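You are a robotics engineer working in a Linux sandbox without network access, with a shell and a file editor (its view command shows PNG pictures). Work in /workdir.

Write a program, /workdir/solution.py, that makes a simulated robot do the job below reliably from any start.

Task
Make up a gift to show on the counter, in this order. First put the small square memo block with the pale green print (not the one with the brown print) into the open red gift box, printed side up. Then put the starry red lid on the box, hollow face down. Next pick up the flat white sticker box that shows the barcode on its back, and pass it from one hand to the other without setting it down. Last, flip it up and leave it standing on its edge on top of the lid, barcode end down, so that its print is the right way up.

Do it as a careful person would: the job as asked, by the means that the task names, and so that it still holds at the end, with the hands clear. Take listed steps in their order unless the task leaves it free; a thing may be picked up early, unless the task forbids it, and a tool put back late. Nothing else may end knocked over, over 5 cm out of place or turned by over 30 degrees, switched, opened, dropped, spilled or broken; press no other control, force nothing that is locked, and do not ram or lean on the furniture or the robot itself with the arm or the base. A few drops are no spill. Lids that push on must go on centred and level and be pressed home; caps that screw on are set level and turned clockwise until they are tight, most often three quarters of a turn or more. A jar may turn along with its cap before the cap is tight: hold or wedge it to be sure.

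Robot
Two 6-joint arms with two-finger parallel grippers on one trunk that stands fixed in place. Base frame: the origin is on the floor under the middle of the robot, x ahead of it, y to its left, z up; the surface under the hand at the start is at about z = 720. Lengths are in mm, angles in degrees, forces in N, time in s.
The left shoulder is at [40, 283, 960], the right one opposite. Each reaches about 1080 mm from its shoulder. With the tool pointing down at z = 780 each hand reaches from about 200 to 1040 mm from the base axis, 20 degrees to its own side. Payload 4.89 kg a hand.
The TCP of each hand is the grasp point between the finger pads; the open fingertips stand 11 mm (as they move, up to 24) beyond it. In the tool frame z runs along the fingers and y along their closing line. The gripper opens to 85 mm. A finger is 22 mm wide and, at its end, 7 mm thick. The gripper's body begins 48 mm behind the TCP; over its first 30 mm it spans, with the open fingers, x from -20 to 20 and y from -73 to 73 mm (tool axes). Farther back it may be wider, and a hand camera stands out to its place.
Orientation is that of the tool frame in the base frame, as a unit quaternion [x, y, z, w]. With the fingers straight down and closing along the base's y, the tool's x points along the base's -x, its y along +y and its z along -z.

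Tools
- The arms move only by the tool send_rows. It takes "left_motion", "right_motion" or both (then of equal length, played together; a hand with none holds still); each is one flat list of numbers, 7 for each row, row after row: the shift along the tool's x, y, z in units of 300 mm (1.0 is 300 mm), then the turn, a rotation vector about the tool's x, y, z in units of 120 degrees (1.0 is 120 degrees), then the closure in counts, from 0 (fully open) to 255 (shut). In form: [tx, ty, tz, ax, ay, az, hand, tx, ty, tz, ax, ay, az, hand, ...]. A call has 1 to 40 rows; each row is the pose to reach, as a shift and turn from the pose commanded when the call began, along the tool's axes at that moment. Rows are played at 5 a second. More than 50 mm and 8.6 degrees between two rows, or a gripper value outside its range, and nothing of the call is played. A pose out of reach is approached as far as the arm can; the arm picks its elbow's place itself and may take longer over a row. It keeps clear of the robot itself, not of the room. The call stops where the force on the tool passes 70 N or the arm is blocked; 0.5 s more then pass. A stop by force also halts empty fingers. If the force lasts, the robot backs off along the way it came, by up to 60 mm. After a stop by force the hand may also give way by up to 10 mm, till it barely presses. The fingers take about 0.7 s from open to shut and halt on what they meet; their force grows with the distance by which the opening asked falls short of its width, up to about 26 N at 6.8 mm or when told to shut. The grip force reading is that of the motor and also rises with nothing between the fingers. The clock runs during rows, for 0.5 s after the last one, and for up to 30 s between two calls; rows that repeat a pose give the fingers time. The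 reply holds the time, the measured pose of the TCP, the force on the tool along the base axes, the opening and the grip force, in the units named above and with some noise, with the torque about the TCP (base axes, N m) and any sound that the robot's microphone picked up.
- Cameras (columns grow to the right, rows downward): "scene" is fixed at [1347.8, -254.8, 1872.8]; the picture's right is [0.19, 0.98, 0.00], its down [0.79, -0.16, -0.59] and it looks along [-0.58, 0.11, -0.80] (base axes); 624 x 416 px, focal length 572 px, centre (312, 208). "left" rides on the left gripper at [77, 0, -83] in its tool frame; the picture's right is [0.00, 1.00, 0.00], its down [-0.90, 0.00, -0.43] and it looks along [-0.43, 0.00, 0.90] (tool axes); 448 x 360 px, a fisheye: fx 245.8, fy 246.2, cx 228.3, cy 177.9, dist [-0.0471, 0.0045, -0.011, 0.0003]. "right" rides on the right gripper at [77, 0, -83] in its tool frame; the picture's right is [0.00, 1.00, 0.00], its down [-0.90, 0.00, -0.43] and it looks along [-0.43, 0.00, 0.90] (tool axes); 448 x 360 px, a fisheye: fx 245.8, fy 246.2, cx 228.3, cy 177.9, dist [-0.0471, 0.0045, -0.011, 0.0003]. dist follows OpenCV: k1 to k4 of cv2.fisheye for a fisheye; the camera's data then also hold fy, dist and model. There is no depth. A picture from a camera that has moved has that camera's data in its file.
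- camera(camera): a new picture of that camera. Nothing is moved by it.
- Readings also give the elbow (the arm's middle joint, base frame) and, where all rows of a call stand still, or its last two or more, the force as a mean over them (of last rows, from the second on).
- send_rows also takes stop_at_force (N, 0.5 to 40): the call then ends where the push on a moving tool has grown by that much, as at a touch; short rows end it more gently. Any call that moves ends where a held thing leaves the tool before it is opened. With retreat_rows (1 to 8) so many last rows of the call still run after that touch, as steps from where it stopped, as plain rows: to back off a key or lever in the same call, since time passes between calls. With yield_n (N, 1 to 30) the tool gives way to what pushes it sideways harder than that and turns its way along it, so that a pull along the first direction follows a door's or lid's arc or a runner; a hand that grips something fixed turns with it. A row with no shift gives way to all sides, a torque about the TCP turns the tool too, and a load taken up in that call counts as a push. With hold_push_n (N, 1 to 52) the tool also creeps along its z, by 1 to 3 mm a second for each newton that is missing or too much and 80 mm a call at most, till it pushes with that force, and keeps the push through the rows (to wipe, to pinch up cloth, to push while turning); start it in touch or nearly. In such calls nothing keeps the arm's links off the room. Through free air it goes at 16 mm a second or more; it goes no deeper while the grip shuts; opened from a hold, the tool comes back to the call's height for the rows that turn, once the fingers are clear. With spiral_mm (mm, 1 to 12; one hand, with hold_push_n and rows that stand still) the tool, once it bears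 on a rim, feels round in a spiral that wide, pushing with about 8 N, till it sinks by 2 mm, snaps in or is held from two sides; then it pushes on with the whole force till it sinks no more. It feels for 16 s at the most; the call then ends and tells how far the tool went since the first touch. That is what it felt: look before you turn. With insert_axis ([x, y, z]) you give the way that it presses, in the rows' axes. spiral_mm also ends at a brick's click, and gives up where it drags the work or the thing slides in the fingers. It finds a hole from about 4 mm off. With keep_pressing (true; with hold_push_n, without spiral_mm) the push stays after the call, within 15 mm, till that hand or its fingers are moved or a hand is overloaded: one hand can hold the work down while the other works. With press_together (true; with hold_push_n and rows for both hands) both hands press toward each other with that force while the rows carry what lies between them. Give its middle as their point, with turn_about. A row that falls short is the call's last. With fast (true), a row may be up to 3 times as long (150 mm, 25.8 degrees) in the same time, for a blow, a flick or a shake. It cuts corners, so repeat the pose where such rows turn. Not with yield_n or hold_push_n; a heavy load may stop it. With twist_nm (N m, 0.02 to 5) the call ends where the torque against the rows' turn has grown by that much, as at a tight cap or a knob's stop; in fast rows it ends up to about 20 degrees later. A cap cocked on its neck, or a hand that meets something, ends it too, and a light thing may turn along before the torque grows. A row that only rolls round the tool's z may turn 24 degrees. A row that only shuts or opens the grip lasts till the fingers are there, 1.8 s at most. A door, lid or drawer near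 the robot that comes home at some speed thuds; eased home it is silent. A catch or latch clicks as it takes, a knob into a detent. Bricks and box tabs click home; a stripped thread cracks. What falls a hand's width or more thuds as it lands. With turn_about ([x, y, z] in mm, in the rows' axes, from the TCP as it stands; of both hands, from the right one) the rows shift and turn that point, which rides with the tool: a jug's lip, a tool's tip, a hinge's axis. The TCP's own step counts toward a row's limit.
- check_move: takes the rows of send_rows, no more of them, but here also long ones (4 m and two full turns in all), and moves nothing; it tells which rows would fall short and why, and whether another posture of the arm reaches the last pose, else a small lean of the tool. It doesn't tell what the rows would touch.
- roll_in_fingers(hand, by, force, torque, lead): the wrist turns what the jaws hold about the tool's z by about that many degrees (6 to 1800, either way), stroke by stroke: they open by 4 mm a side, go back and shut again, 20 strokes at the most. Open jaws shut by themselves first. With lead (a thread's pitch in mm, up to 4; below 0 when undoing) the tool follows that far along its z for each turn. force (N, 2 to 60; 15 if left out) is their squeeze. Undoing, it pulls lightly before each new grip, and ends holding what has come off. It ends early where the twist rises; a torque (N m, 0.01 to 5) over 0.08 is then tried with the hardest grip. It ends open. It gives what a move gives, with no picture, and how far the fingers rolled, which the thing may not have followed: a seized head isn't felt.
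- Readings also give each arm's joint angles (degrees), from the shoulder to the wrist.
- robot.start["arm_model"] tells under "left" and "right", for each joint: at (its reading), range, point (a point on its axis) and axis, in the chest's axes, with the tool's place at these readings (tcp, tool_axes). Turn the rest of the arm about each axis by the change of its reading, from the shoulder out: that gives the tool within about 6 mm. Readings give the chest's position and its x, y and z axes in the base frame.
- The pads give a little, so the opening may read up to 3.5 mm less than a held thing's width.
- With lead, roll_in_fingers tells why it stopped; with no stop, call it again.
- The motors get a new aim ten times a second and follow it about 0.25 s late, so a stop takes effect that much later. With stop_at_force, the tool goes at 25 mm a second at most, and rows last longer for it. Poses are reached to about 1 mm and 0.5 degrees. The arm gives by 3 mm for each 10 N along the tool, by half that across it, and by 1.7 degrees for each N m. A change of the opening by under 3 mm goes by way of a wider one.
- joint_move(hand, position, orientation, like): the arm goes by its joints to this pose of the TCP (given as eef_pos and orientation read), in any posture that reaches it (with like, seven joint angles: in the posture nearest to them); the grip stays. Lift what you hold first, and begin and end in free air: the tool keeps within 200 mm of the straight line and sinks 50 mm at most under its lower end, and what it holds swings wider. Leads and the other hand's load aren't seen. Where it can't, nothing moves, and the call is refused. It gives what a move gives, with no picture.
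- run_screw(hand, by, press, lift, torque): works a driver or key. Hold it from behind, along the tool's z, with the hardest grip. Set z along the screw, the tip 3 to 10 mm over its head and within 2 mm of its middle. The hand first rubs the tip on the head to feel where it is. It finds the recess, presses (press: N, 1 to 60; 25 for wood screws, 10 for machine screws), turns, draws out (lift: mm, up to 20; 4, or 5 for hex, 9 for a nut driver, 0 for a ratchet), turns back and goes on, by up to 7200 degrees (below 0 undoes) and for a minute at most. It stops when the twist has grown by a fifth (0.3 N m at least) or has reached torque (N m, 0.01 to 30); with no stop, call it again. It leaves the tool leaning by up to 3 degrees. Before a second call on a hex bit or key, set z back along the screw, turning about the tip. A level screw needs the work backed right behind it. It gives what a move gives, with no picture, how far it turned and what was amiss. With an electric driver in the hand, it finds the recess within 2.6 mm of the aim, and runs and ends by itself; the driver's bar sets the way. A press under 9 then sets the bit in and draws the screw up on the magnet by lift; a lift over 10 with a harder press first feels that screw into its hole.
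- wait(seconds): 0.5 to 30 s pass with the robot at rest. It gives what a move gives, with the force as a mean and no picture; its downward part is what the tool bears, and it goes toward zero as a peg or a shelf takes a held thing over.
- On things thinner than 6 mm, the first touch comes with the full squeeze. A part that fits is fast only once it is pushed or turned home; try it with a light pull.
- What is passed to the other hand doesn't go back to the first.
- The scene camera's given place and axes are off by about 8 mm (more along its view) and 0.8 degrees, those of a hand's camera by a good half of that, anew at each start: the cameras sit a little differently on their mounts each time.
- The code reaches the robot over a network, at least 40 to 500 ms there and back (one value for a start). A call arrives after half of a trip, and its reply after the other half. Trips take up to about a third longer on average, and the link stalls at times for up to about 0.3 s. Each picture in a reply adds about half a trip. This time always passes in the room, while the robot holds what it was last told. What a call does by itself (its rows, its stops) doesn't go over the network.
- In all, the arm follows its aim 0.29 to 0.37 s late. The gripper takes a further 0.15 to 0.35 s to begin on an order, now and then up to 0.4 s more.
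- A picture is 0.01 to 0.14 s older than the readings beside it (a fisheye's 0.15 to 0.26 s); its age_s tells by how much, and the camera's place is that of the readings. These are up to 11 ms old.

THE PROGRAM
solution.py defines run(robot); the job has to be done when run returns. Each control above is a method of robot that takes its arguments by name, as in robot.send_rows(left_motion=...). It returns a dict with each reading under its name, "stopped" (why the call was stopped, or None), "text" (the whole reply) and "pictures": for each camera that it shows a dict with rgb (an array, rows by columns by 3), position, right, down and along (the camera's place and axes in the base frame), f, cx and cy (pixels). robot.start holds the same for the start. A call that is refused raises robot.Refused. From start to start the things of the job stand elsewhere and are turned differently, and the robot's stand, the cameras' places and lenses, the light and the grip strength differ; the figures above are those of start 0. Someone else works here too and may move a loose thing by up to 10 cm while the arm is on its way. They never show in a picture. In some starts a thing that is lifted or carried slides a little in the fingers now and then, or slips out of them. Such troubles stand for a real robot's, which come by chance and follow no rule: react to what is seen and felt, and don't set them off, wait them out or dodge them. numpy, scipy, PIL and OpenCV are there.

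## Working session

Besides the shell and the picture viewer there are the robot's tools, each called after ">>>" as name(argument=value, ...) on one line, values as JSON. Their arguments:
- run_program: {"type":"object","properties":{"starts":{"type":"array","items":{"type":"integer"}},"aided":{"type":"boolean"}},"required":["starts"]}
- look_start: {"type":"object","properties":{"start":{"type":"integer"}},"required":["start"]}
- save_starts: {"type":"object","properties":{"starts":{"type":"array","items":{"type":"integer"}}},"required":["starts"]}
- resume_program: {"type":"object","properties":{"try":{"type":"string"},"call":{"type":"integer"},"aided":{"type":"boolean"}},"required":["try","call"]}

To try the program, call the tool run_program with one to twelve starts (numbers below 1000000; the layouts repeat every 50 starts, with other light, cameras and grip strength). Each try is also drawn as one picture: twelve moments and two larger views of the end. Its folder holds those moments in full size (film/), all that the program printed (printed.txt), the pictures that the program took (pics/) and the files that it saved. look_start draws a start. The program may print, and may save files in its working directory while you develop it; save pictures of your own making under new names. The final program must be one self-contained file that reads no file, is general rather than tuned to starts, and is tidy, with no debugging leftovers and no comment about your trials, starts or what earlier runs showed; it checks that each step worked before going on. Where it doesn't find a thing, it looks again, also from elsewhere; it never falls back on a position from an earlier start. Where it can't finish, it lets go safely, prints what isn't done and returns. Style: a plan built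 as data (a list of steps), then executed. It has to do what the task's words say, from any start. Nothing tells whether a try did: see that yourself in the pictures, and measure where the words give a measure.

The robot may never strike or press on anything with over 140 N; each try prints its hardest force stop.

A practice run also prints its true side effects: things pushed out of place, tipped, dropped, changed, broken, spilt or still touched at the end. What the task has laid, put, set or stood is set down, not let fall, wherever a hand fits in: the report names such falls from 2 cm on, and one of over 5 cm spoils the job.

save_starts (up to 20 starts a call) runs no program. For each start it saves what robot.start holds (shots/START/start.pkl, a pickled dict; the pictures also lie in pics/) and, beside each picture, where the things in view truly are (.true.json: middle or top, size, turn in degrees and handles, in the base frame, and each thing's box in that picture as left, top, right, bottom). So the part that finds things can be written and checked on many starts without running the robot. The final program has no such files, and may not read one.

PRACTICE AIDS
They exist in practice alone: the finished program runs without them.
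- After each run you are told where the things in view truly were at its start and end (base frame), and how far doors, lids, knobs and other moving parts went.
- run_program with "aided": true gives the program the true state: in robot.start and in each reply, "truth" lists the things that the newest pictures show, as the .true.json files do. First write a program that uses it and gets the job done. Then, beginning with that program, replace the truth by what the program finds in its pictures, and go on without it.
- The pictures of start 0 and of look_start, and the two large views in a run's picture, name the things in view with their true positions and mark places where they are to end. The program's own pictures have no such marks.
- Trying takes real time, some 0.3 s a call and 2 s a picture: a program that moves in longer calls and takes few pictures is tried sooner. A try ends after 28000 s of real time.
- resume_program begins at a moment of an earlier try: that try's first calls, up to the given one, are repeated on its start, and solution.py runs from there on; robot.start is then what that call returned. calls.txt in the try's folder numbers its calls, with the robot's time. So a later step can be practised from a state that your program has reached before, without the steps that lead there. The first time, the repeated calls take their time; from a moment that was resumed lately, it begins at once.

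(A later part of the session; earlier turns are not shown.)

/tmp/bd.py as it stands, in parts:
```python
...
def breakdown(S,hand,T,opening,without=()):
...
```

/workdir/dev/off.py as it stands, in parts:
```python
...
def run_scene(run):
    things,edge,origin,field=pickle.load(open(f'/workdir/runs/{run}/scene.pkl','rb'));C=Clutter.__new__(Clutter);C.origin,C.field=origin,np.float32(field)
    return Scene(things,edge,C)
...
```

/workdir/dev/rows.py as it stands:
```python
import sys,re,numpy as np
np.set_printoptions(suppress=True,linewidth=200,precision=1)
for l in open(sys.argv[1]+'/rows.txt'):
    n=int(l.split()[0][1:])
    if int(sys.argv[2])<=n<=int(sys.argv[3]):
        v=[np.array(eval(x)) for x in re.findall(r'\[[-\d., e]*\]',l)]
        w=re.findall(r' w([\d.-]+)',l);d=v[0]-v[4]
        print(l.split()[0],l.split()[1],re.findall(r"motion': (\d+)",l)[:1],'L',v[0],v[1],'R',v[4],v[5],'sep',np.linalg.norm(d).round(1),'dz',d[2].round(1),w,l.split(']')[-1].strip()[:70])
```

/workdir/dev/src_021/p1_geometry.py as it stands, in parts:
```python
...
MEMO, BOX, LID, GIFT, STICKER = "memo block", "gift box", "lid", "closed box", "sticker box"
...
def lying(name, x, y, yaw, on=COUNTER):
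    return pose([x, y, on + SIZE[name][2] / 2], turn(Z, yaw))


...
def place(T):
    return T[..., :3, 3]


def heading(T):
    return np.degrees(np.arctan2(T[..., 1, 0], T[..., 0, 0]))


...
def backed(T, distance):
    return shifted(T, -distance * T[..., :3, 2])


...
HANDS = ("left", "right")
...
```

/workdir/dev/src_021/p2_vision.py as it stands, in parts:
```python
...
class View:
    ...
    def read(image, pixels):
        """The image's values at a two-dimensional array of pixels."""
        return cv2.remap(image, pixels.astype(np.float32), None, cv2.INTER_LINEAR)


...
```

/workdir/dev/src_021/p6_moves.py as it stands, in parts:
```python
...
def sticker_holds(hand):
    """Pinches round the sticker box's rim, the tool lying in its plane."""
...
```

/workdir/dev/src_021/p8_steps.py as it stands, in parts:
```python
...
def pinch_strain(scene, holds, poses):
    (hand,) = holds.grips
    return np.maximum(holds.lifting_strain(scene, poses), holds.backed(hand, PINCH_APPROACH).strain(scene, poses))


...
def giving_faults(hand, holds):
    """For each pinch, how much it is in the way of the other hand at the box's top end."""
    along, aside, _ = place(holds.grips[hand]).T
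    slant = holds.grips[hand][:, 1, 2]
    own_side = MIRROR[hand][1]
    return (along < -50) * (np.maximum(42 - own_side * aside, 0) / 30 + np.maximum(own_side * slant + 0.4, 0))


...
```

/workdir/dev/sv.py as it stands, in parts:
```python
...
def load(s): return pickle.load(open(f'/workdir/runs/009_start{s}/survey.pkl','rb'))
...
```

```bash
cd /workdir && python dev/rows.py runs/021_start27 209 270; python - <<'E'
import json
for t in json.load(open('/workdir/shots/27/pics/000_scene.true.json')):
    print(t) if 'bask' in str(t) else None
E
```

```text
#209 433.1 ['7'] L [524.2 319.3 784.2] [ 0.6  1.  -0.5] R [ 420.6 -470.7 1076.6] [-0.9 -0.6  1. ] sep 848.7 dz -292.4 ['60.2', '85.3'] 
#210 435.2 ['6'] L [523.4 317.1 765.8] [-0.4  0.2 -0.1] R [ 420.6 -470.7 1076.6] [ 0.2 -0.1 -0.2] sep 853.1 dz -310.8 ['60.2', '85.3'] 
#211 437.6 ['13'] L [523.6 316.8 759. ] [-0.4 -0.2  0.9] R [ 420.7 -470.7 1076.6] [ 0.1 -0.8  0.2] sep 855.3 dz -317.6 ['60.2', '85.3'] stopped in row 8 (left hand): the force on the tool changed by as much
#212 438.8 [] L [523.6 316.8 759. ] [ 0.4  0.  -0.5] R [ 420.7 -470.7 1076.6] [-0.7  0.  -0.2] sep 855.3 dz -317.6 ['60.2', '85.3'] 
#214 443.7 ['19'] L [526.5 401.  758.8] [ 1.5 -0.7  3. ] R [ 420.6 -470.7 1076.6] [-0.5  0.2  0.3] sep 933.8 dz -317.8 ['60.2', '85.3'] 
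#215 445.5 ['5'] L [526.4 401.8 777.8] [ 0.5 -0.3  0.2] R [ 420.6 -470.7 1076.6] [-0.2 -0.4 -0.2] sep 928.3 dz -298.8 ['60.2', '85.3'] 
#216 447.6 ['6'] L [524.5 378.3 865.7] [ 0.  -0.1  0.4] R [ 420.7 -470.7 1076.6] [0.2 0.  0.3] sep 880.9 dz -210.9 ['60.2', '85.3'] 
#217 448.8 [] L [524.5 378.3 865.5] [-0.3  0.9  0.2] R [ 420.6 -470.7 1076.6] [0.2 0.  0.2] sep 881.0 dz -211.1 ['60.2', '85.3'] 
#221 454.5 ['4'] L [527.9 330.9 864.5] [ 0.4 -0.2  0. ] R [ 420.6 -470.7 1076.6] [0.1 0.2 0.1] sep 836.1 dz -212.1 ['60.2', '85.3'] 
#222 455.6 [] L [527.8 331.  864.5] [ 0.4 -0.4 -0.5] R [ 420.6 -470.7 1076.6] [ 0.7 -0.1 -0.5] sep 836.2 dz -212.1 ['60.2', '85.3'] 
#225 458.5 ['7'] L [528.6 359.6 784.2] [-0.1  0.6  0.3] R [ 420.7 -470.6 1076.6] [ 0.3  0.2 -0.3] sep 886.8 dz -292.4 ['60.2', '85.3'] 
#226 460.5 ['6'] L [528.2 359.8 766.2] [-0.8  0.3 -0.5] R [ 420.6 -470.7 1076.6] [ 0.8 -0.3 -1.2] sep 893.1 dz -310.4 ['60.2', '85.3'] 
#227 462.9 ['13'] L [528.6 359.6 759. ] [-0.3  0.1  1.3] R [ 420.7 -470.7 1076.6] [-0.2  0.4 -0.4] sep 895.5 dz -317.6 ['60.2', '85.3'] stopped in row 8 (left hand): the force on the tool changed by as much
#228 464.0 [] L [528.6 359.7 759. ] [0.3 1.  0.4] R [ 420.7 -470.7 1076.6] [0.8 0.8 0.7] sep 895.6 dz -317.6 ['60.2', '85.3'] 
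#230 467.4 ['11'] L [525.9 400.9 758.8] [-0.3 -1.6  3. ] R [ 420.6 -470.7 1076.6] [-0.4  0.3  1.1] sep 933.7 dz -317.8 ['60.2', '85.3'] 
#231 469.2 ['5'] L [526.5 401.8 778.1] [ 0.1 -1.2 -0.2] R [ 420.6 -470.7 1076.6] [ 0.3 -0.3 -0.4] sep 928.2 dz -298.5 ['60.2', '85.3'] 
#232 471.2 ['6'] L [525.1 378.6 865. ] [-0.8 -0.5 -0.8] R [ 420.6 -470.7 1076.6] [ 0.4 -0.5 -0.2] sep 881.5 dz -211.6 ['60.2', '85.3'] 
#233 472.4 [] L [525.2 378.8 864.7] [-1.4  0.5 -0.9] R [ 420.7 -470.6 1076.6] [0.7 0.7 0.1] sep 881.6 dz -211.9 ['60.2', '85.3'] 
#237 477.6 ['3'] L [526.8 353.1 865.8] [ 0.5 -0.4 -0.7] R [ 420.6 -470.7 1076.6] [ 1.4 -0.3 -0.5] sep 856.9 dz -210.8 ['60.2', '85.3'] 
#238 478.8 [] L [526.7 353.1 865.8] [ 0.2 -0.5 -0.3] R [ 420.6 -470.7 1076.6] [-0.8 -0.4 -0.5] sep 856.9 dz -210.8 ['60.2', '85.3'] 
#241 481.6 ['7'] L [528.3 382.2 784.2] [-0.5  0.  -0.6] R [ 420.8 -470.6 1076.6] [-0.1  0.1  0.7] sep 907.9 dz -292.4 ['60.2', '85.3'] 
#242 483.7 ['6'] L [528.8 382.3 766.2] [-0.4 -0.5  0.3] R [ 420.6 -470.7 1076.6] [ 0.4 -0.1  1. ] sep 914.1 dz -310.4 ['60.2', '85.3'] 
#243 486.1 ['13'] L [528.6 381.8 758.8] [ 0.4 -0.8  0.4] R [ 420.7 -470.7 1076.6] [-1.   0.   0.9] sep 916.2 dz -317.8 ['60.2', '85.3'] stopped in row 9 (left hand): the force on the tool changed by as much
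#244 487.3 [] L [528.6 381.9 758.8] [1.1 0.9 0.3] R [ 420.6 -470.7 1076.6] [-0.5 -0.5 -0.1] sep 916.3 dz -317.8 ['60.2', '85.3'] 
#246 490.7 ['11'] L [525.8 424.  758.8] [ 0.5 -1.2  2.8] R [ 420.6 -470.7 1076.6] [-0.2 -0.6 -0.6] sep 955.3 dz -317.8 ['60.2', '85.3'] 
#247 492.5 ['5'] L [525.6 424.6 777.8] [-0.2 -0.5  0.3] R [ 420.7 -470.6 1076.6] [-0.2 -0.2 -0.5] sep 949.6 dz -298.8 ['60.2', '85.3'] 
#248 494.5 ['6'] L [524.8 400.9 865.2] [ 0.6 -0.1  0.6] R [ 420.7 -470.7 1076.6] [ 0.4 -0.5  1.1] sep 902.9 dz -211.4 ['60.2', '85.3'] 
#249 495.8 [] L [524.9 400.9 865.1] [-0.6 -0.2 -0.2] R [ 420.6 -470.7 1076.6] [ 0.2  0.6 -0.2] sep 902.9 dz -211.5 ['60.2', '85.3'] 
#253 510.5 ['37'] L [428.2 489.7 727.6] [ 0.   0.4 -0.3] R [ 420.6 -470.8 1076.6] [-0.2  0.3 -0.3] sep 1022.0 dz -349.0 ['44.3', '85.3'] 
#255 518.0 ['31'] L [427.8 490.  727.8] [-0.2 -0.6 -0.4] R [476.9 378.3 963. ] [ 0.  -0.2 -0.6] sep 265.0 dz -235.2 ['44.3', '85.3'] 
#256 519.2 [] L [428.  489.8 727.8] [ 0.1 -0.5 -0.6] R [476.9 378.3 963.1] [-0.4  0.9  0.8] sep 264.9 dz -235.3 ['44.3', '85.3'] 
#260 527.5 ['31'] L [428.  489.8 727.8] [-0.4 -0.4  0.7] R [ 424.3 -470.2 1078.8] [-0.5  0.  -0.2] sep 1022.2 dz -351.0 ['44.3', '85.3'] 
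#261 529.1 ['4'] L [433.  481.9 730.1] [ 0.4  0.  -0.5] R [ 424.2 -470.2 1078.9] [ 0.7 -0.1 -0.1] sep 1014.0 dz -348.8 ['44.3', '85.3'] 
#262 532.8 ['14'] L [471.4 441.5 728.5] [-0.3  0.7  0.1] R [ 424.2 -470.2 1078.9] [0.4 1.2 0. ] sep 977.9 dz -350.4 ['44.3', '85.3'] 
#263 535.0 ['1'] L [471.3 441.5 729. ] [-0.5  0.4 -0.7] R [ 424.2 -470.2 1078.9] [ 0.  -0.1 -0.4] sep 977.7 dz -349.9 ['17.5', '85.3'] 
#264 536.2 ['2'] L [471.4 441.5 729. ] [-0.8  0.4  0. ] R [ 424.2 -470.2 1078.9] [-0.4 -0.1  0.4] sep 977.7 dz -349.9 ['17.5', '85.3'] 
#265 538.6 ['8'] L [471.1 441.3 779.4] [ 0.1  0.  -1.1] R [ 424.2 -470.1 1078.9] [-0.2 -0.7 -0.4] sep 960.5 dz -299.5 ['17.5', '85.3'] 
#267 556.0 ['40'] L [ 441.7  414.3 1060.3] [ 0.7  0.1 -0.9] R [ 424.2 -470.2 1078.9] [-0.1  0.2 -0.2] sep 884.9 dz -18.6 ['17.5', '85.3'] 
#268 560.4 ['18'] L [579.3  59.4 939. ] [-0.3 -0.6 -0.4] R [ 424.2 -470.3 1078.9] [0.  0.4 0.6] sep 569.4 dz -139.9 ['17.5', '85.3'] 
#269 562.6 ['7'] L [675.8   8.4 930.4] [-0.1 -0.5 -0.2] R [ 424.2 -470.2 1078.9] [0.  0.3 0. ] sep 560.7 dz -148.5 ['17.5', '85.3'] 
```

View /workdir/runs/021_start27/film.png

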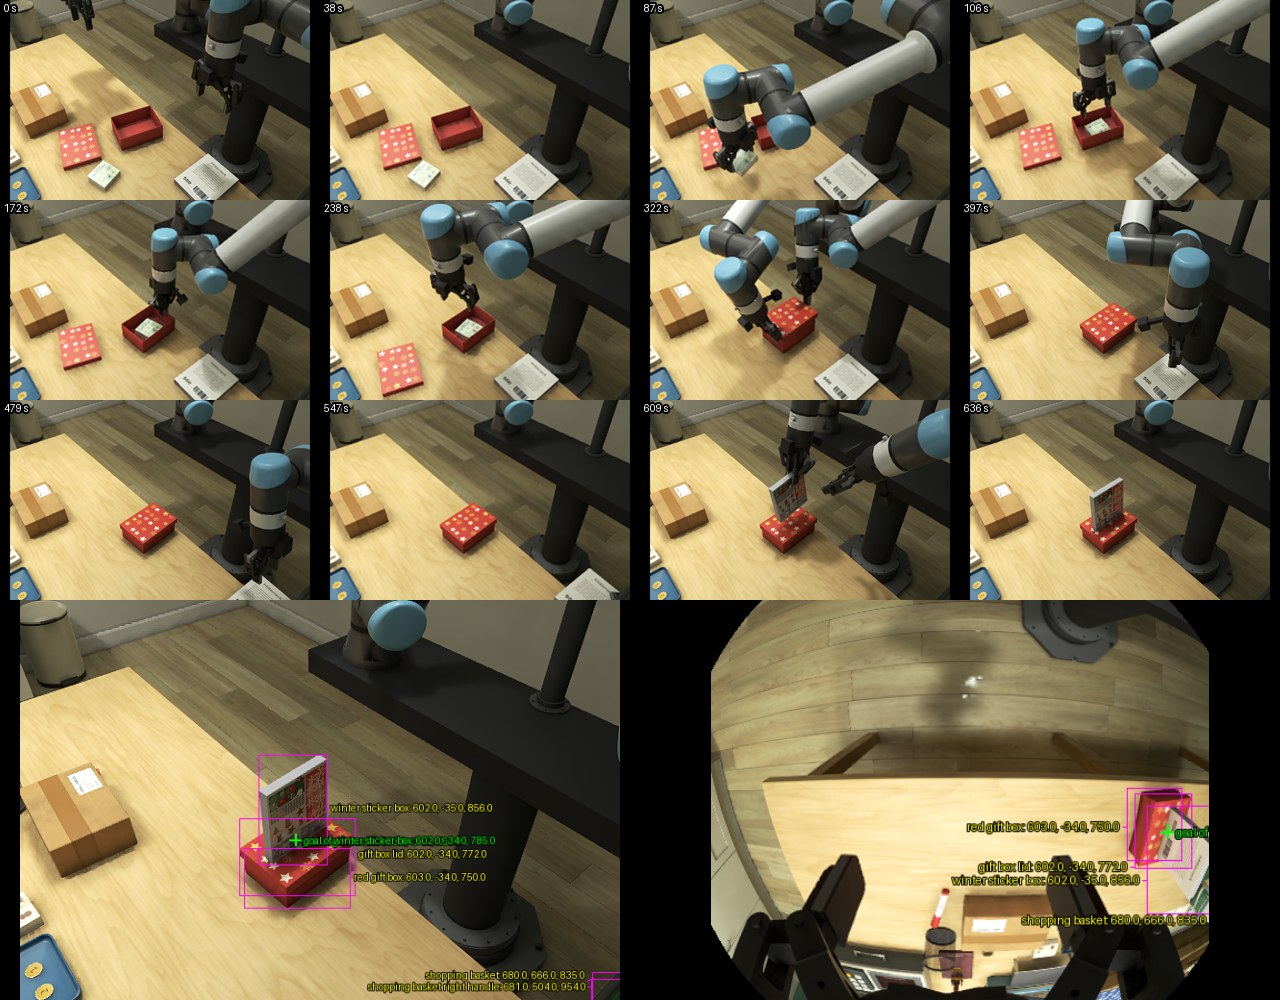

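```bash
cd /workdir && cat /tmp/bd.py; cat dev/off.py; sed -n 1,200p dev/mock.py
```

```text
exec(open('/workdir/dev/off.py').read())
np.set_printoptions(suppress=True,linewidth=220,precision=1)
class NoC:
    def distance(s,p): return np.full(p.shape[:-1],500.)
def breakdown(S,hand,T,opening,without=()):
    q=joints(hand,T);B=body_balls(hand,q,np.array(opening));c,r=B[:,:3],B[:,3]
    out={'q':q.round(),'jroom':joint_room(q).round(1)}
    for n,b in zip(('cnt','bar','col'),((nudged(S.edge,[500,0,-500,0,0,0]),[1000,3000,1000]),*TRUNK)):
        g=distance_to_block(c,*b)-r;room=g/(1+r/2);i=room.argmin();out[n]=(int(i),round(g[i]),round(room[i],2))
    for n,t in S.things.items():
        if n in without: continue
        g=distance_to_thing(c,n,t)-r-ARM_WOBBLE*(r>30);room=g/(1+r/2);i=room.argmin();out[n]=(int(i),round(g[i],1),round(room[i],2))
    out['own']=round(float(room_between(B[GRIPPER]+OWN_ARM_GAP,B[LONG_LINKS])),2)
    out['clut']=round(float((S.clutter.distance(c)-r).min()))
    return out
import sys,time,pickle,glob,json,re
exec(''.join(open(f).read() for f in sorted(glob.glob('/workdir/src/p*.py'))))
TN={MEMO:'memo block',BOX:'red gift box',LID:'gift box lid',STICKER:'winter sticker box'}
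def truth_of(s):
    txt=open('/workdir/dev/tab.txt').read();blk=re.split(r'\n(?=\d+ cam)',txt)[s%50];out={}
    for n,t in TN.items():
        m=re.search(r'  '+t+r' \[(.*?)\] \[.*?\] (\S+)',blk);c=eval('['+m[1]+']');out[n]=lying(n,c[0],c[1],float(m[2])+(90 if n==STICKER else 0))
    return out
def views_of(path):
    D=pickle.load(open(path,'rb'));mounts={c:np.zeros(6) for c in CAMERAS};V=[]
    for cam,lens,clear in D['raw']:
        v=View(cam,lens,mounts,np.zeros((0,4)));v.clear=np.float32(clear);V.append(v)
    return V
def err(n,T,t): return np.round([*(place(T)-place(t))[:2],wrapped(heading(T)-heading(t),{MEMO:90,STICKER:360}.get(n,180))],1).tolist()
def draw(S,extra=()):
    C=S.clutter;h=((C.field<0)*(np.arange(C.field.shape[2])+1)).max(-1)
    im=cv2.applyColorMap((np.sqrt(h/43)*255).astype(np.uint8),cv2.COLORMAP_JET);im[h==0]=255;im=cv2.resize(im,None,fx=2.5,fy=2.5,interpolation=0)
    def rect(T,size,col):
        p=carried(T,np.array([[1,1,0],[1,-1,0],[-1,-1,0],[-1,1,0]])*np.array(size)/2);cv2.polylines(im,[np.int32(((p[:,:2]-C.origin[:2])/7+.5)*2.5)[:,::-1].copy()],True,col,1)
    for n,T in S.things.items(): rect(T,SIZE[n],(0,0,0))
    o=np.round((place(S.things[STICKER])[:2]-[641,230])/50)*50
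    for c,sz,y in (((910,-370),(200,140,0),-93),((965,375),(111,58,0),0),((730,665),(430,300,0),90),((855,370),(60,90,0),0)): rect(pose([*(o+c),0],turn(Z,y)),sz,(255,0,255))
    for T,sz,col in extra: rect(T,sz,col)
    return im
def sheet(tiles,cols=4):
    tiles=list(tiles)
    while len(tiles)%cols: tiles.append(tiles[0]*0)
    cv2.imwrite('/workdir/dev/v.png',np.vstack([np.hstack(tiles[i:i+cols]) for i in range(0,len(tiles),cols)]))
def scene_of(s):
    things,edge,origin,field=pickle.load(open(f'/workdir/dev/scenes/{s}.pkl','rb'));C=Clutter.__new__(Clutter);C.origin,C.field=origin,np.float32(field)
    return Scene(things,edge,C)
def layout(s,base=None):
    tr=truth_of(s) if isinstance(s,int) else s
    if s==11: tr[MEMO]=lying(MEMO,814,-154,-38)
    b=base if base is not None else (s if isinstance(s,int) and s<12 else 1)
    S=scene_of(b);d=np.round((place(tr[STICKER])-place(S.things[STICKER]))/50)*50
    S.clutter.origin=S.clutter.origin+d;S.edge=shifted(S.edge,d*[1,0,0]);S.things=tr
    return S
def pics(run):
    f=open(f'/workdir/runs/{run}/pics.pkl','rb');out={}
    while True:
        try: t=pickle.load(f)
        except EOFError: return out
        out[t[0]]=dict(zip('n cam pic truth time mounts tools loads things'.split(),t))
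def run_scene(run):
    things,edge,origin,field=pickle.load(open(f'/workdir/runs/{run}/scene.pkl','rb'));C=Clutter.__new__(Clutter);C.origin,C.field=origin,np.float32(field)
    return Scene(things,edge,C)
def view_of(p,loads=True):
    cover=[body_balls(h,joints(h,T),w) for h,(T,w) in p['tools'].items()]
    if loads: cover+=[moved_balls(p['tools'][h][0]@s,thing_balls(n)) for h,(n,s) in p['loads'].items()]
    return View(p['cam'],p['pic'],p['mounts'],np.concatenate(cover))
def qs(run,n):
    l=[l for l in open(f'/workdir/runs/{run}/rows.txt') if l.startswith(f'#{n} ')][0]
    return {h:np.delete(np.array(eval(x)),2) for h,x in zip(HANDS,re.findall(r' q(\[.*?\])',l))}
def overlay(v,name,T,col=(0,255,0),im=None,scale=2):
    im=cv2.resize(np.uint8(v.rgb[...,::-1]*(0.6+0.4*v.clear[...,None])),None,fx=scale,fy=scale) if im is None else im
    c=np.array(list(product((-.5,.5),repeat=3)))*SIZE[name]
    for a in c:
        for b in c:
            if (a!=b).sum()==1: cv2.polylines(im,[np.int32((v.project(carried(T,np.linspace(a,b,12)))+.5)*scale)],False,col,1)
    return im
exec(open('/workdir/dev/off.py').read())
import os
np.set_printoptions(suppress=True,linewidth=200,precision=1)
VERB=os.environ.get('V')
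def err(*a): pass
def rand_layout(seed):
    rng=np.random.default_rng(seed);o=np.r_[rng.choice([-50,0,50],2),0]
    tr={STICKER:shifted(lying(STICKER,641,230,0),o)}
    blocks=[(shifted(lying(LID,910,-370,-93),o),[200,140,70]),(shifted(lying(LID,965,375,0),o),[111,58,270]),(shifted(lying(LID,855,370,0),o),[60,90,30]),(shifted(lying(LID,1078,-230,0),o),[70,70,22])]
    for n,lo,hi in ((BOX,(660,-140),(880,130)),(LID,(630,-450),(860,-100)),(MEMO,(740,-220),(980,150))):
        while True:
            T=shifted(lying(n,*rng.uniform(lo,hi),rng.uniform(0,360)),o)
            p=moved_balls(T,thing_balls(n) if n!=BOX else thing_balls(LID))[:,:3]*[1,1,0]+[0,0,730]
            if all(distance_to_block(p,B,s).min()>32 for B,s in blocks+[(t,SIZE[k]) for k,t in tr.items()]) and p[:,0].min()>575+o[0]: break
        tr[n]=T
    return tr
class Rob:
    class Refused(Exception): pass
    start={}
def gaps(a,b): return (np.linalg.norm(a[...,:,None,:3]-b[...,None,:,:3],axis=-1)-a[...,:,None,3]-b[...,None,:,3])
def simulate(s):
    S=layout(s) if s<30 else layout(rand_layout(s),s%12)
    for r in sorted(glob.glob(f'/workdir/runs/*_start{s}/scene.pkl'))[-1:] if s<30 else (): S=run_scene(r.split('/')[-2])
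    o=np.round((place(S.things[STICKER])-[641,230,729])/50)*50
    true=[(pose(np.add(c,o),turn(Z,y)),sz) for c,sz,y in (((910,-370,755),(200,140,70),-93),((965,375,855),(111,58,270),0),((730,665,835),(430,300,230),90),((730,665,950),(450,345,24),90),((855,370,736),(60,90,32),0),((1078,-230,731),(70,70,22),0))]
    if os.environ.get('MOVE'):
        rng=np.random.default_rng(s)
        while True:
            T=shifted(S.things[STICKER],turn(Z,rng.uniform(0,360))@X*rng.uniform(40,100))@pose(axes=turn(Z,rng.uniform(-1,1)*float(os.environ['MOVE'])))
            if S.snugness(STICKER,shifted(T,10*Z))<.1 and place(T)[0]>place(S.edge)[0]+70: S.things[STICKER]=T;break
    st=dict(T={h:PARKED[h] for h in HANDS},w={h:85. for h in HANDS},rows=0,acts=[]);M={}
    def LOG(*a):
        if a[0]=='route' and (a[2]>1 or a[4]>3): st['acts'].append(f'[route{a[1][0]}{a[2]:.1f}/{a[4]:.0f}]')
    Arms.tool=lambda a,h:st['T'][h];Arms.opening=lambda a,h:st['w'][h];Arms.can_follow=lambda *a:True
    def note(k,v,lim,*more):
        v=float(np.min(v));M[k]=min(M.get(k,1e9),v)
        if VERB and v<lim: print('    ',k,round(v),*more)
    def play(a,paths,**k):
        n=len(next(iter(paths.values())));st['rows']+=n+3
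        B={};L={}
        for h in HANDS:
            P=paths.get(h,np.repeat(st['T'][h][None],n,0))
            prev=np.concatenate([st['T'][h][None],P[:-1]])
            if h in paths:
                w=a.asked[h];st['w'][h]=70 if w==58 else 18 if w==14.4 else w
                d=np.array([apart(x,y) for x,y in zip(prev,P)]).max(0)
                if d[0]>50 or d[1]>8.6: st['acts'].append(f'BIGROW{d}')
            F=np.concatenate([between(x,y,np.array([1/3,2/3,1])) for x,y in zip(prev,P)])
            q=joints(h,F);B[h]=body_balls(h,q,np.full(len(F),st['w'][h]));B[h][:,37:,3]-=7
            L[h]=np.concatenate([B[h],W.load_balls(h,F)],axis=1) if h in W.loads else B[h]
            st['T'][h]=P[-1]
            if h not in paths: continue
            at=(h,place(P[0]),place(P[-1]))
            note('jnt',joint_room(q),5,*at)
            D=np.array([distance_to_block(L[h][...,:3],*b)-L[h][...,3] for b in true]);k=np.unravel_index(D.argmin(),D.shape);note('clut',D,15,*at,[int(i) for i in k],L[h][k[1:]],'field',S.clutter.distance(L[h][k[1:]][None,:3])-L[h][k[1:]][3])
            note('cnt',distance_to_block(B[h][:,32:,:3],nudged(S.edge,[500,0,-500,0,0,0]),[1000,3000,1000])-B[h][:,32:,3],20,*at)
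            note('own',gaps(B[h][:,GRIPPER],B[h][:,LONG_LINKS]),35,*at)
            note('thg',[1e3]+[(distance_to_thing(B[h][:,37:,:3],n,T)-B[h][:,37:,3]).min() for n,T in S.things.items()],25,*at)
        G=gaps(B['left'],B['right']);G2=G.copy();G2[:,:37,:37]=1e3;k=np.unravel_index(G2.argmin(),G2.shape);note('link',G2.min(),40,list(paths),[int(i) for i in k],len(G),B['left'][k[0],k[1]],B['right'][k[0],k[2]],place(st['T']['left']),place(st['T']['right']));note('hand',G[:,:37,:37].min(),4,list(paths))
        return False
    Arms.play=play;Arms.look=lambda a,c,cover=():[None]*len(c)
    Arms.wrench=lambda a,about:np.array([0,0,10.*(place(held_lid(W))[2]<about[2]-1),0,0,0])
    def td(w,h,goal,early): w.arms.move({h:goal},4)
    Worker.touch_down=td;Worker.squeezing=lambda w:True
    g=globals();g['LOG']=LOG;g['fit_thing']=lambda v,n,T,*a,**k:Fit(T,1,50,100);g['judge']=lambda v,n,T:Fit(T,1,50,100)
    g['search']=lambda v,n,*a,**k:S.things[n];g['as_printed']=lambda v,n,T:T;Worker.follow_sticker=lambda w,h:None
    def ez(moves,what):
        m=_ez(moves,what);st['acts'].append(f"{m.holds.name[:3]}-{m.kind}{''.join(h[0] for h in m.holds.grips) if len(m.holds.grips)==1 else ''}{'N' if any(o[m.index]==0 for o in m.holds.openings.values()) else ''}:{m.strain:.1f}")
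        if VERB: print(what,round(m.strain,2),m.kind,{h:(place(g),g[:3,2].round(2),g[:3,0].round(2)) for h,(g,o) in m.holds.way(m.index).items()},place(m.target),heading(m.target))
        return m
    g['easiest']=ez
    W=Worker(Rob);W.scene=S;t=time.time();ok=True
    for step in PLAN[1:]:
        if os.environ.get('FROM') and 'sticker' not in step.title and 'hands' not in step.title:
            if BOX in S.things: b=S.things.pop(BOX);S.things={GIFT:lying(GIFT,*place(b)[:2],heading(b)),STICKER:S.things[STICKER]}
            continue
        if not carry_out(step,W,(Trouble,)): ok=False;break
        for v in S.shunned.values(): v.clear()
    print(s,'OK' if ok else 'FAIL',f"e{place(S.edge)[0]:.0f} t{st['rows']/5:.0f} cpu{time.time()-t:.0f}",' '.join(f'{k}{v:.0f}' for k,v in M.items()),'|',' '.join(st['acts']),flush=True)
_ez=easiest
if __name__=='__main__':
    for a in sys.argv[1:]:
        for s in (range(*map(int,a.split(':'))) if ':' in a else [int(a)]): simulate(s)
```

```bash
cd /workdir && export OMP_NUM_THREADS=1 OPENBLAS_NUM_THREADS=1 && cat > /tmp/t1.py <<'E'
exec(open('/tmp/bd.py').read())
S=run_scene('021_start27');print(place(S.edge),heading(S.edge))
S.things={GIFT:lying(GIFT,600,-33.6,-175),STICKER:lying(STICKER,523.8,311.8,-3.2)}
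for st in ((523.8,311.8,-3.2),(526.3,309,0),(531,309,0),(531,270,0),(531,230,0),(531,350,0)):
  T=lying(STICKER,*st);S.things[STICKER]=T
  print(st)
  for hand in HANDS:
    H=sticker_holds(hand);ps=pinch_strain(S,H,T[None])[:,0];gf=giving_faults(hand,H)
    for i in np.argsort(ps+gf)[:3]:
        g=H.grips[hand][i];print('  ',hand,round(ps[i],2),round(gf[i],2),place(g),g[:3,2].round(2),g[2,1].round())
    i=np.argmin(ps+gf);g=H.grips[hand][i]
    print('     at',breakdown(S,hand,T@g,44,[STICKER]));print('     bk',breakdown(S,hand,backed(T@g,65),44,[STICKER]))
E
python /tmp/t1.py 2>&1 | sed 's/np.float64//g;s/array//g'
```

```text
[508.   0. 720.] 0.5
(523.8, 311.8, -3.2)
   left 103.57 0.0 [-59.  42.   0.] [ 0.7 -0.7  0. ] -1.0
   left 103.57 0.0 [-59.  42.   0.] [ 0.7 -0.7  0. ] 1.0
   left 105.02 0.0 [-42.  -53.5   0. ] [0.3 1.  0. ] 1.0
     at {'q': ([-55.,  55., 142., 106.,  13., -90.]), 'jroom': (-2.8), 'cnt': (32, 67, (3.21)), 'bar': (55, 27, (0.99)), 'col': (37, 286, (8.16)), 'closed box': (37, (429.4), (12.27)), 'own': 4.4, 'clut': 77}
     bk {'q': ([-70.,  56., 143., 109.,  28., -90.]), 'jroom': (12.3), 'cnt': (64, 141, (5.14)), 'bar': (56, 28, (1.02)), 'col': (37, 315, (8.99)), 'closed box': (37, (439.9), (12.57)), 'own': 4.25, 'clut': 90}
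   right 10.29 0.0 [-42.  -53.5   0. ] [0.7 0.7 0. ] 1.0
   right 10.29 0.0 [-42.  -53.5   0. ] [0.7 0.7 0. ] -1.0
   right 102.64 0.0 [-42.  -53.5   0. ] [0.5 0.9 0. ] 1.0
     at {'q': ([ 52.,  85.,  75., 250., 100., -90.]), 'jroom': (20.7), 'cnt': (54, 36, (1.29)), 'bar': (62, 59, (2.15)), 'col': (40, 183, (5.22)), 'closed box': (52, (71.9), (2.61)), 'own': 1.87, 'clut': 225}
     bk {'q': ([ 53.,  83.,  87., 259., 101., -90.]), 'jroom': (11.8), 'cnt': (54, 82, (2.99)), 'bar': (62, 11, (0.39)), 'col': (62, 101, (3.66)), 'closed box': (52, (114.0), (4.14)), 'own': 1.61, 'clut': 286}
(526.3, 309, 0)
   left 100.69 0.0 [-42.  -53.5   0. ] [0.3 1.  0. ] 1.0
   left 104.75 1.4 [-59.   0.   0.] [ 0.9 -0.5  0. ] 1.0
   left 104.75 1.4 [-59.   0.   0.] [ 0.9 -0.5  0. ] -1.0
     at {'q': ([ 33.,  58.,  98.,  66., 162.,  90.]), 'jroom': (0.3), 'cnt': (34, -7, (-0.67)), 'bar': (37, 87, (2.49)), 'col': (37, 246, (7.04)), 'closed box': (63, (33.2), (1.21)), 'own': -0.3, 'clut': 216}
     bk {'q': ([ 40.,  60.,  91.,  61., 155.,  90.]), 'jroom': (6.8), 'cnt': (34, 8, (0.7)), 'bar': (37, 87, (2.49)), 'col': (37, 253, (7.23)), 'closed box': (55, (9.4), (0.34)), 'own': 0.1, 'clut': 247}
   right 1.74 0.0 [-59. -42.   0.] [0.7 0.7 0. ] 1.0
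   right 1.74 0.0 [-59. -42.   0.] [0.7 0.7 0. ] -1.0
   right 1.73 0.7 [-59. -21.   0.] [0.7 0.7 0. ] 1.0
     at {'q': ([ 52.,  85.,  76., 251.,  97., -90.]), 'jroom': (20.1), 'cnt': (54, 38, (1.38)), 'bar': (62, 58, (2.1)), 'col': (40, 184, (5.24)), 'closed box': (52, (74.0), (2.69)), 'own': 1.99, 'clut': 226}
     bk {'q': ([ 53.,  83.,  88., 260.,  98., -90.]), 'jroom': (10.9), 'cnt': (54, 83, (3.01)), 'bar': (62, 12, (0.43)), 'col': (62, 102, (3.69)), 'closed box': (52, (114.5), (4.16)), 'own': 1.76, 'clut': 282}
(531, 309, 0)
   left 100.52 0.0 [-21.   53.5   0. ] [ 0.5 -0.9  0. ] -1.0
   left 104.14 1.4 [-59.   0.   0.] [ 0.9 -0.5  0. ] -1.0
   left 104.14 1.4 [-59.   0.   0.] [ 0.9 -0.5  0. ] 1.0
     at {'q': ([-47.,  52., 128.,  90.,  17., -90.]), 'jroom': (0.5), 'cnt': (1, -21, (-6.9)), 'bar': (37, 87, (2.49)), 'col': (37, 271, (7.74)), 'closed box': (37, (428.5), (12.24)), 'own': 4.38, 'clut': 50}
     bk {'q': ([-57.,  52., 128.,  90.,  27., -90.]), 'jroom': (10.8), 'cnt': (32, 39, (1.86)), 'bar': (37, 87, (2.49)), 'col': (37, 289, (8.26)), 'closed box': (37, (430.1), (12.29)), 'own': 4.27, 'clut': 69}
   right 0.44 0.0 [-59. -42.   0.] [0.7 0.7 0. ] 1.0
   right 0.44 0.0 [-59. -42.   0.] [0.7 0.7 0. ] -1.0
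   right 0.44 0.7 [-59. -21.   0.] [0.7 0.7 0. ] 1.0
     at {'q': ([ 51.,  85.,  76., 251.,  96., -90.]), 'jroom': (20.4), 'cnt': (54, 34, (1.23)), 'bar': (62, 62, (2.27)), 'col': (40, 183, (5.24)), 'closed box': (52, (70.4), (2.56)), 'own': 2.02, 'clut': 223}
     bk {'q': ([ 52.,  83.,  87., 260.,  97., -90.]), 'jroom': (11.2), 'cnt': (54, 79, (2.87)), 'bar': (62, 17, (0.6)), 'col': (62, 106, (3.87)), 'closed box': (52, (110.8), (4.03)), 'own': 1.78, 'clut': 282}
(531, 270, 0)
   left 102.57 0.0 [-42.   53.5   0. ] [ 0.5 -0.9  0. ] 1.0
   left 102.57 0.0 [-42.   53.5   0. ] [ 0.5 -0.9  0. ] -1.0
   left 104.02 0.0 [-59.  42.   0.] [ 0.9 -0.5  0. ] 1.0
     at {'q': ([-44.,  52., 133.,  95.,  14., -90.]), 'jroom': (-1.7), 'cnt': (1, -3, (-0.92)), 'bar': (37, 87, (2.49)), 'col': (37, 267, (7.64)), 'closed box': (37, (428.9), (12.25)), 'own': 4.4, 'clut': 62}
     bk {'q': ([-56.,  53., 134.,  96.,  26., -90.]), 'jroom': (10.1), 'cnt': (32, 60, (2.87)), 'bar': (37, 87, (2.49)), 'col': (37, 288, (8.22)), 'closed box': (37, (429.8), (12.28)), 'own': 4.28, 'clut': 81}
   right 0.58 0.7 [-59. -21.   0.] [0.7 0.7 0. ] 1.0
   right 0.58 0.7 [-59. -21.   0.] [0.7 0.7 0. ] -1.0
   right 1.59 0.0 [-59. -42.   0.] [0.7 0.7 0. ] 1.0
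     at {'q': ([ 50.,  84.,  79., 253.,  95., -90.]), 'jroom': (17.9), 'cnt': (54, 36, (1.31)), 'bar': (62, 62, (2.27)), 'col': (40, 188, (5.36)), 'closed box': (52, (72.2), (2.63)), 'own': 2.01, 'clut': 239}
     bk {'q': ([ 51.,  82.,  90., 262.,  96., -90.]), 'jroom': (8.7), 'cnt': (54, 81, (2.95)), 'bar': (62, 17, (0.6)), 'col': (62, 106, (3.87)), 'closed box': (52, (112.9), (4.1)), 'own': 1.77, 'clut': 297}
(531, 230, 0)
   left 100.77 2.1 [-59. -21.   0.] [ 0.9 -0.5  0. ] 1.0
   left 100.77 2.1 [-59. -21.   0.] [ 0.9 -0.5  0. ] -1.0
   left 105.89 0.7 [-59.  21.   0.] [ 0.7 -0.7  0. ] -1.0
     at {'q': ([-13.,  94., 126., -51.,  47.,  90.]), 'jroom': (4.2), 'cnt': (43, 139, (3.65)), 'bar': (62, 21, (0.75)), 'col': (37, 233, (6.67)), 'closed box': (43, (280.8), (7.39)), 'own': 2.68, 'clut': -31}
     bk {'q': ([-37., 106., 131., -33.,  23.,  90.]), 'jroom': (0.3), 'cnt': (43, 51, (1.35)), 'bar': (62, -35, (-1.27)), 'col': (37, 257, (7.33)), 'closed box': (43, (433.3), (11.4)), 'own': 2.28, 'clut': -32}
   right 0.55 2.1 [-59.  21.   0.] [0.7 0.7 0. ] 1.0
   right 0.55 2.1 [-59.  21.   0.] [0.7 0.7 0. ] -1.0
   right 1.4 1.4 [-59.   0.   0.] [0.7 0.7 0. ] 1.0
     at {'q': ([ 50.,  84.,  79., 253.,  95., -90.]), 'jroom': (18.2), 'cnt': (54, 36, (1.3)), 'bar': (62, 62, (2.27)), 'col': (40, 187, (5.35)), 'closed box': (52, (72.0), (2.62)), 'own': 2.01, 'clut': 237}
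     bk {'q': ([ 51.,  82.,  90., 262.,  96., -90.]), 'jroom': (9.0), 'cnt': (54, 81, (2.94)), 'bar': (62, 17, (0.6)), 'col': (62, 106, (3.87)), 'closed box': (52, (112.6), (4.1)), 'own': 1.78, 'clut': 295}
(531, 350, 0)
   left 102.55 0.0 [-59.  42.   0.] [ 0.7 -0.7  0. ] 1.0
   left 102.55 0.0 [-59.  42.   0.] [ 0.7 -0.7  0. ] -1.0
   left 104.27 0.0 [-42.   53.5   0. ] [ 0.7 -0.7  0. ] 1.0
     at {'q': ([-59.,  54., 140., 105.,  14., -90.]), 'jroom': (-1.7), 'cnt': (32, 67, (3.17)), 'bar': (55, 37, (1.35)), 'col': (37, 294, (8.39)), 'closed box': (37, (431.3), (12.32)), 'own': 4.4, 'clut': 83}
     bk {'q': ([-74.,  55., 142., 106.,  29., -90.]), 'jroom': (12.7), 'cnt': (64, 146, (5.31)), 'bar': (56, 41, (1.49)), 'col': (37, 322, (9.19)), 'closed box': (37, (443.9), (12.68)), 'own': 4.24, 'clut': 102}
   right 0.44 0.0 [-59. -42.   0.] [0.7 0.7 0. ] 1.0
   right 0.44 0.0 [-59. -42.   0.] [0.7 0.7 0. ] -1.0
   right 0.44 0.7 [-59. -21.   0.] [0.7 0.7 0. ] 1.0
     at {'q': ([ 54.,  87.,  68., 245.,  99., -90.]), 'jroom': (19.2), 'cnt': (54, 29, (1.07)), 'bar': (62, 62, (2.27)), 'col': (43, 185, (4.88)), 'closed box': (52, (70.4), (2.56)), 'own': 2.04, 'clut': 189}
     bk {'q': ([ 55.,  84.,  80., 254., 100., -90.]), 'jroom': (16.9), 'cnt': (54, 74, (2.69)), 'bar': (62, 17, (0.6)), 'col': (62, 106, (3.87)), 'closed box': (54, (104.7), (3.81)), 'own': 1.79, 'clut': 249}
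```

```bash
cd /workdir && grep -v "truth" runs/021_start11/log.txt | awk '{print substr($0,1,300)}' | sed -n '/===== pick up the sticker/,$p'; python dev/rows.py runs/021_start11 326 345
```

```text
 590.1 #298 r1292 ===== pick up the sticker box {sticker box:[[590.2, 180.1, 729.0] h0.1 z[0.0, 0.0, 1.0]],closed box:[[669.5, -95.5, 751.0] h116.2 z[0.0, 0.0, 1.0]]}
 590.1 #298 r1292 find_lost  -> None
 590.1 #298 r1294 easiest take the sticker box -> Move(4.35,slide,sticker box,{'right': ('[[0.0, 0.0, 28.0] h-60.0 z[0.0, 0.0, -1.0]]', 60.0)},[[531.0, 300.1, 729.0] h0.1 z[0.0, 0.0, 1.0]])
 590.1 #299 r1296 route right 0.00 42 0.00
 597.6 #300 r1303 travel  right [[590.2, 180.1, 867.0] h-59.9 z[0.0, 0.0, -1.0]] 60.00 -> None
 598.7 #303 r1307 locate  sticker box [right] -> True [[589.5, 180.6, 729.0] h0.2 z[0.0, 0.0, 1.0]]
 598.7 #303 r1307 glance  sticker box [right] -> True
 605.8 #306 r1317 touch_down  right [[589.5, 180.6, 757.0] h-59.8 z[0.0, 0.0, -1.0]] 8 -> None
 606.9 #308 r1320 confirm  sticker box [right] -> None
 619.0 #314 r1343 locate  sticker box [right] -> True [[524.6, 304.2, 729.0] h9.0 z[0.0, 0.0, 1.0]]
 619.0 #314 r1343 glance  sticker box [right] -> False
 619.0 #314 r1343 slide  Move(4.35,slide,sticker box,{'right': ('[[0.0, 0.0, 28.0] h-60.0 z[0.0, 0.0, -1.0]]', 60.0)},[[531.0, 300.1, 729.0] h0.1 z[0.0, 0.0, 1.0]]) -> None
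 619.0 #314 r1343 find_lost  -> None
 619.0 #314 r1345 easiest take the sticker box -> Move(0.24,pinch,sticker box,{'left': ('[[-42.0, 53.5, 0.0] h-165.0 z[0.26, -0.97, 0.0]]', 44.0)},[[524.6, 304.2, 729.0] h9.0 z[0.0, 0.0, 1.0]])
 619.0 #315 r1349 route right 0.00 57 0.00
 627.9 #316 r1357 travel  right [[420.0, -470.0, 1080.0] h180.0 z[0.0, 0.0, -1.0]] 85.00 -> None
 627.9 #317 r1367 route left 0.18 53 0.18
 638.0 #318 r1376 travel  left [[448.2, 409.8, 729.0] h-156.0 z[0.41, -0.91, 0.0]] 44.00 -> None
 638.0 #319 r1378 route right 0.00 57 0.00
 644.9 #320 r1386 travel  right [[473.9, 322.6, 963.8] h-20.0 z[0.16, -0.06, -0.98]] 85.00 -> None
 646.0 #323 r1391 locate  sticker box [right] -> True [[525.2, 303.7, 729.0] h9.0 z[0.0, 0.0, 1.0]]
 646.0 #323 r1391 glance  sticker box [right] -> True
 646.0 #324 r1393 route right 0.00 57 0.00
 653.3 #325 r1401 travel  right [[420.0, -470.0, 1080.0] h180.0 z[0.0, 0.0, -1.0]] 85.00 -> None
 658.3 #327 r1408 feel_way  {left:[[475.4, 349.9, 729.0] h-156.0 z[0.41, -0.91, 0.0]]} -> None
 661.8 #329 r1414 grasp  left sticker box [[525.2, 303.7, 729.0] h9.0 z[0.0, 0.0, 1.0]] -> None
 664.2 #330 r1418 ===== pass the sticker box to the other hand {closed box:[[669.5, -95.5, 751.0] h116.2 z[0.0, 0.0, 1.0]]}
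 664.2 #330 r1418 find_lost  -> None
 664.2 #330 r1425 easiest pass the sticker box -> Move(1.05,pass,sticker box,{'left': ('[[-42.1, 54.3, 0.2] h-165.0 z[0.26, -0.97, 0.0]]', 44.0), 'right': ('[[-59.0, 0.0, 0.0] h-105.0 z[0.97, -0.26, 0.0]]', 44.0)},[[750.0, 50.0, 930.0] h60.0 z[0.0, 0.0, 1.0]])
 664.2 #331 r1449 route left 11.93 81 11.93
 728.0 #334 r1542 travel  left [[681.9, 40.7, 930.2] h-105.0 z[0.97, -0.26, 0.0]] -> None
 728.0 #335 r1544 route right 0.00 45 0.06
 734.1 #336 r1554 travel  right [[700.1, 68.5, 1165.8] h-20.0 z[0.16, -0.06, -0.98]] 85.00 -> None
 735.2 #339 r1560 follow [-5.5, -13.7, -0.0, 0.0, -0.0, -12.1] fit(s=0.95,f=66,n=148)
 735.2 #339 r1560 follow_sticker  left -> None
 735.2 #339 r1561 easiest pass the sticker box -> Move(1.08,pass,sticker box,{'left': ('[[-50.1, 58.8, 0.2] h-152.9 z[0.46, -0.89, 0.0]]', 44.0), 'right': ('[[-59.0, 0.0, 0.0] h-90.0 z[1.0, -0.0, 0.0]]', 44.0)},[[760.1, 38.6, 930.4] h48.0 z[-0.0, -0.01, 1.0]])
 735.2 #340 r1565 route right 0.00 46 0.47
 744.3 #342 r1578 travel  right [[677.0, -53.4, 929.6] h-42.0 z[0.67, 0.74, 0.01]] 44.00 -> None
 748.3 #343 r1585 feel_way  {right:[[720.6, -5.2, 930.0] h-42.0 z[0.67, 0.74, 0.01]]} -> None
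 751.8 #345 r1591 grasp  right sticker box [[760.1, 38.7, 930.5] h48.0 z[-0.0, -0.01, 1.0]] -> None
 755.8 #347 r1597 ===== stand the sticker box on the lid {closed box:[[669.5, -95.5, 751.0] h116.2 z[0.0, 0.0, 1.0]]}
 755.8 #347 r1597 find_lost  -> None
 755.8 #348 r1599 route left 0.00 49 0.00
 762.4 #349 r1608 travel  left [[420.0, 470.0, 1080.0] h180.0 z[0.0, 0.0, -1.0]] 85.00 -> None
 762.4 #350 r1610 route right 0.00 67 1.77
 773.6 #352 r1628 travel  right [[670.0, -97.5, 959.0] h116.3 z[0.0, -0.0, -1.0]] -> None
 773.6 #353 r1629 route left 0.00 35 0.08
 778.4 #354 r1636 travel  left [[499.8, -95.5, 1040.4] h180.0 z[0.71, 0.0, -0.71]] 85.00 -> None
 779.5 #357 r1641 locate  closed box [left] -> True [[669.5, -95.5, 751.0] h115.9 z[0.0, 0.0, 1.0]]
 779.5 #357 r1641 glance  closed box [left] -> True
 781.0 #360 r1646 follow [-0.6, -0.7, -0.0, 0.0, 0.0, 0.2] fit(s=0.79,f=53,n=164)
 781.0 #360 r1646 follow_sticker  right -> None
 787.8 #363 r1658 touch_down  right [[670.4, -98.2, 913.3] h116.0 z[0.0, 0.0, -1.0]] 20 -> None
 789.0 #365 r1662 confirm  closed box [left] -> None
 793.6 #368 r1669 route right 0.00 29 0.00
 797.7 #369 r1672 travel  right [[420.0, -470.0, 1080.0] h180.0 z[0.0, 0.0, -1.0]] 85.00 -> None
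 797.7 #370 r1673 route left 0.00 9 0.03
 799.9 #371 r1675 travel  left [[510.0, -153.6, 1040.4] h-160.0 z[0.66, 0.24, -0.71]] 85.00 -> None
 801.2 #375 r1680 stands [0.0, -1.7, 2.1, -0.8, 0.0, 0.0] fit(s=0.83,f=94,n=239)
 801.2 #375 r1680 ===== take the hands away {closed box:[[669.5, -95.5, 751.0] h115.9 z[0.0, 0.0, 1.0]],sticker box:[[669.5, -95.5, 856.0] h-154.1 z[-0.9, -0.44, 0.0]]}
 801.2 #375 r1680 find_lost  -> None
 801.2 #376 r1681 route left 0.00 43 0.03
 807.0 #377 r1685 travel  left [[420.0, 470.0, 1080.0] h180.0 z[0.0, 0.0, -1.0]] 85.00 -> None
#326 654.9 ['4'] L [452.2 399.7 727.9] [ 0.2 -0.1 -0.8] R [ 416.6 -466.7 1083.5] [ 0.  -0.1  0.1] sep 937.2 dz -355.6 ['44.5', '85.2'] 
#327 658.3 ['13'] L [475.2 350.6 729.4] [ 0.1  0.  -0.1] R [ 416.6 -466.8 1083.5] [-0.1  0.1 -0.4] sep 892.7 dz -354.1 ['44.5', '85.2'] 
#328 660.6 ['1'] L [475.1 350.7 729.2] [ 0.3 -0.5  0.2] R [ 416.7 -466.7 1083.5] [ 0.7  0.8 -0.1] sep 892.8 dz -354.3 ['17.8', '85.2'] 
#329 661.8 ['2'] L [475.1 350.7 729.2] [0.  0.  0.6] R [ 416.7 -466.7 1083.5] [-0.3 -0.4 -0.7] sep 892.8 dz -354.3 ['17.8', '85.2'] 
#330 664.2 ['8'] L [475.8 350.2 777.8] [-0.3  0.6 -2. ] R [ 416.6 -466.7 1083.5] [-0.4 -0.2 -0.5] sep 874.2 dz -305.7 ['17.8', '85.2'] 
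#332 693.0 ['40'] L [506.3 306.4 973.9] [ 0.8  0.  -0.6] R [ 416.7 -466.7 1083.5] [0.2 0.6 0.5] sep 786.0 dz -109.6 ['17.8', '85.2'] 
#333 721.3 ['40'] L [ 681.8   39.8 1079.3] [ 0.  -0.2 -0.6] R [ 416.7 -466.7 1083.5] [-0.3  0.6  0.5] sep 571.7 dz -4.2 ['17.8', '85.2'] 
#334 728.0 ['7'] L [682.6  40.7 931. ] [ 0.6 -0.6 -0.6] R [ 416.7 -466.7 1083.5] [-0.1 -0.4 -0.2] sep 592.8 dz -152.5 ['17.8', '85.2'] 
#336 734.1 ['24'] L [682.7  40.8 930.9] [ 0.4 -1.   0.5] R [ 698.4   68.8 1166.6] [0.  0.6 0.1] sep 237.9 dz -235.7 ['17.8', '85.2'] 
#337 735.2 [] L [682.8  40.8 930.5] [-0.2  0.5 -2. ] R [ 698.5   68.8 1166.4] [-0.2 -0.2  0.5] sep 238.1 dz -235.9 ['17.8', '85.2'] 
#341 742.1 ['20'] L [682.9  40.9 930.6] [ 0.5  1.5 -1.4] R [ 676.4  -53.8 1051.2] [-0.7 -0.3  0. ] sep 153.5 dz -120.6 ['17.8', '44.4'] 
#342 744.3 ['7'] L [682.8  40.9 930.6] [-0.4  0.4 -0.9] R [679.3 -56.1 929.9] [ 0.2 -0.1 -0.8] sep 97.1 dz 0.7 ['17.8', '44.4'] 
#343 748.3 ['16'] L [682.8  40.9 930.6] [0.4 0.4 0.1] R [719.8  -3.  930.8] [-0.3  0.1  0. ] sep 57.4 dz -0.2 ['17.8', '43.6'] 
#344 750.6 ['1'] L [682.8  40.8 930.6] [-1.  -0.1 -0.4] R [719.8  -3.  930.5] [-0.5  0.5 -0.3] sep 57.3 dz 0.1 ['17.8', '17.5'] 
#345 751.8 ['2'] L [682.8  40.8 930.6] [ 0.4 -0.2 -0.9] R [719.8  -3.  930.5] [ 0.3 -0.3 -0.7] sep 57.3 dz 0.1 ['17.8', '17.5'] 
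```

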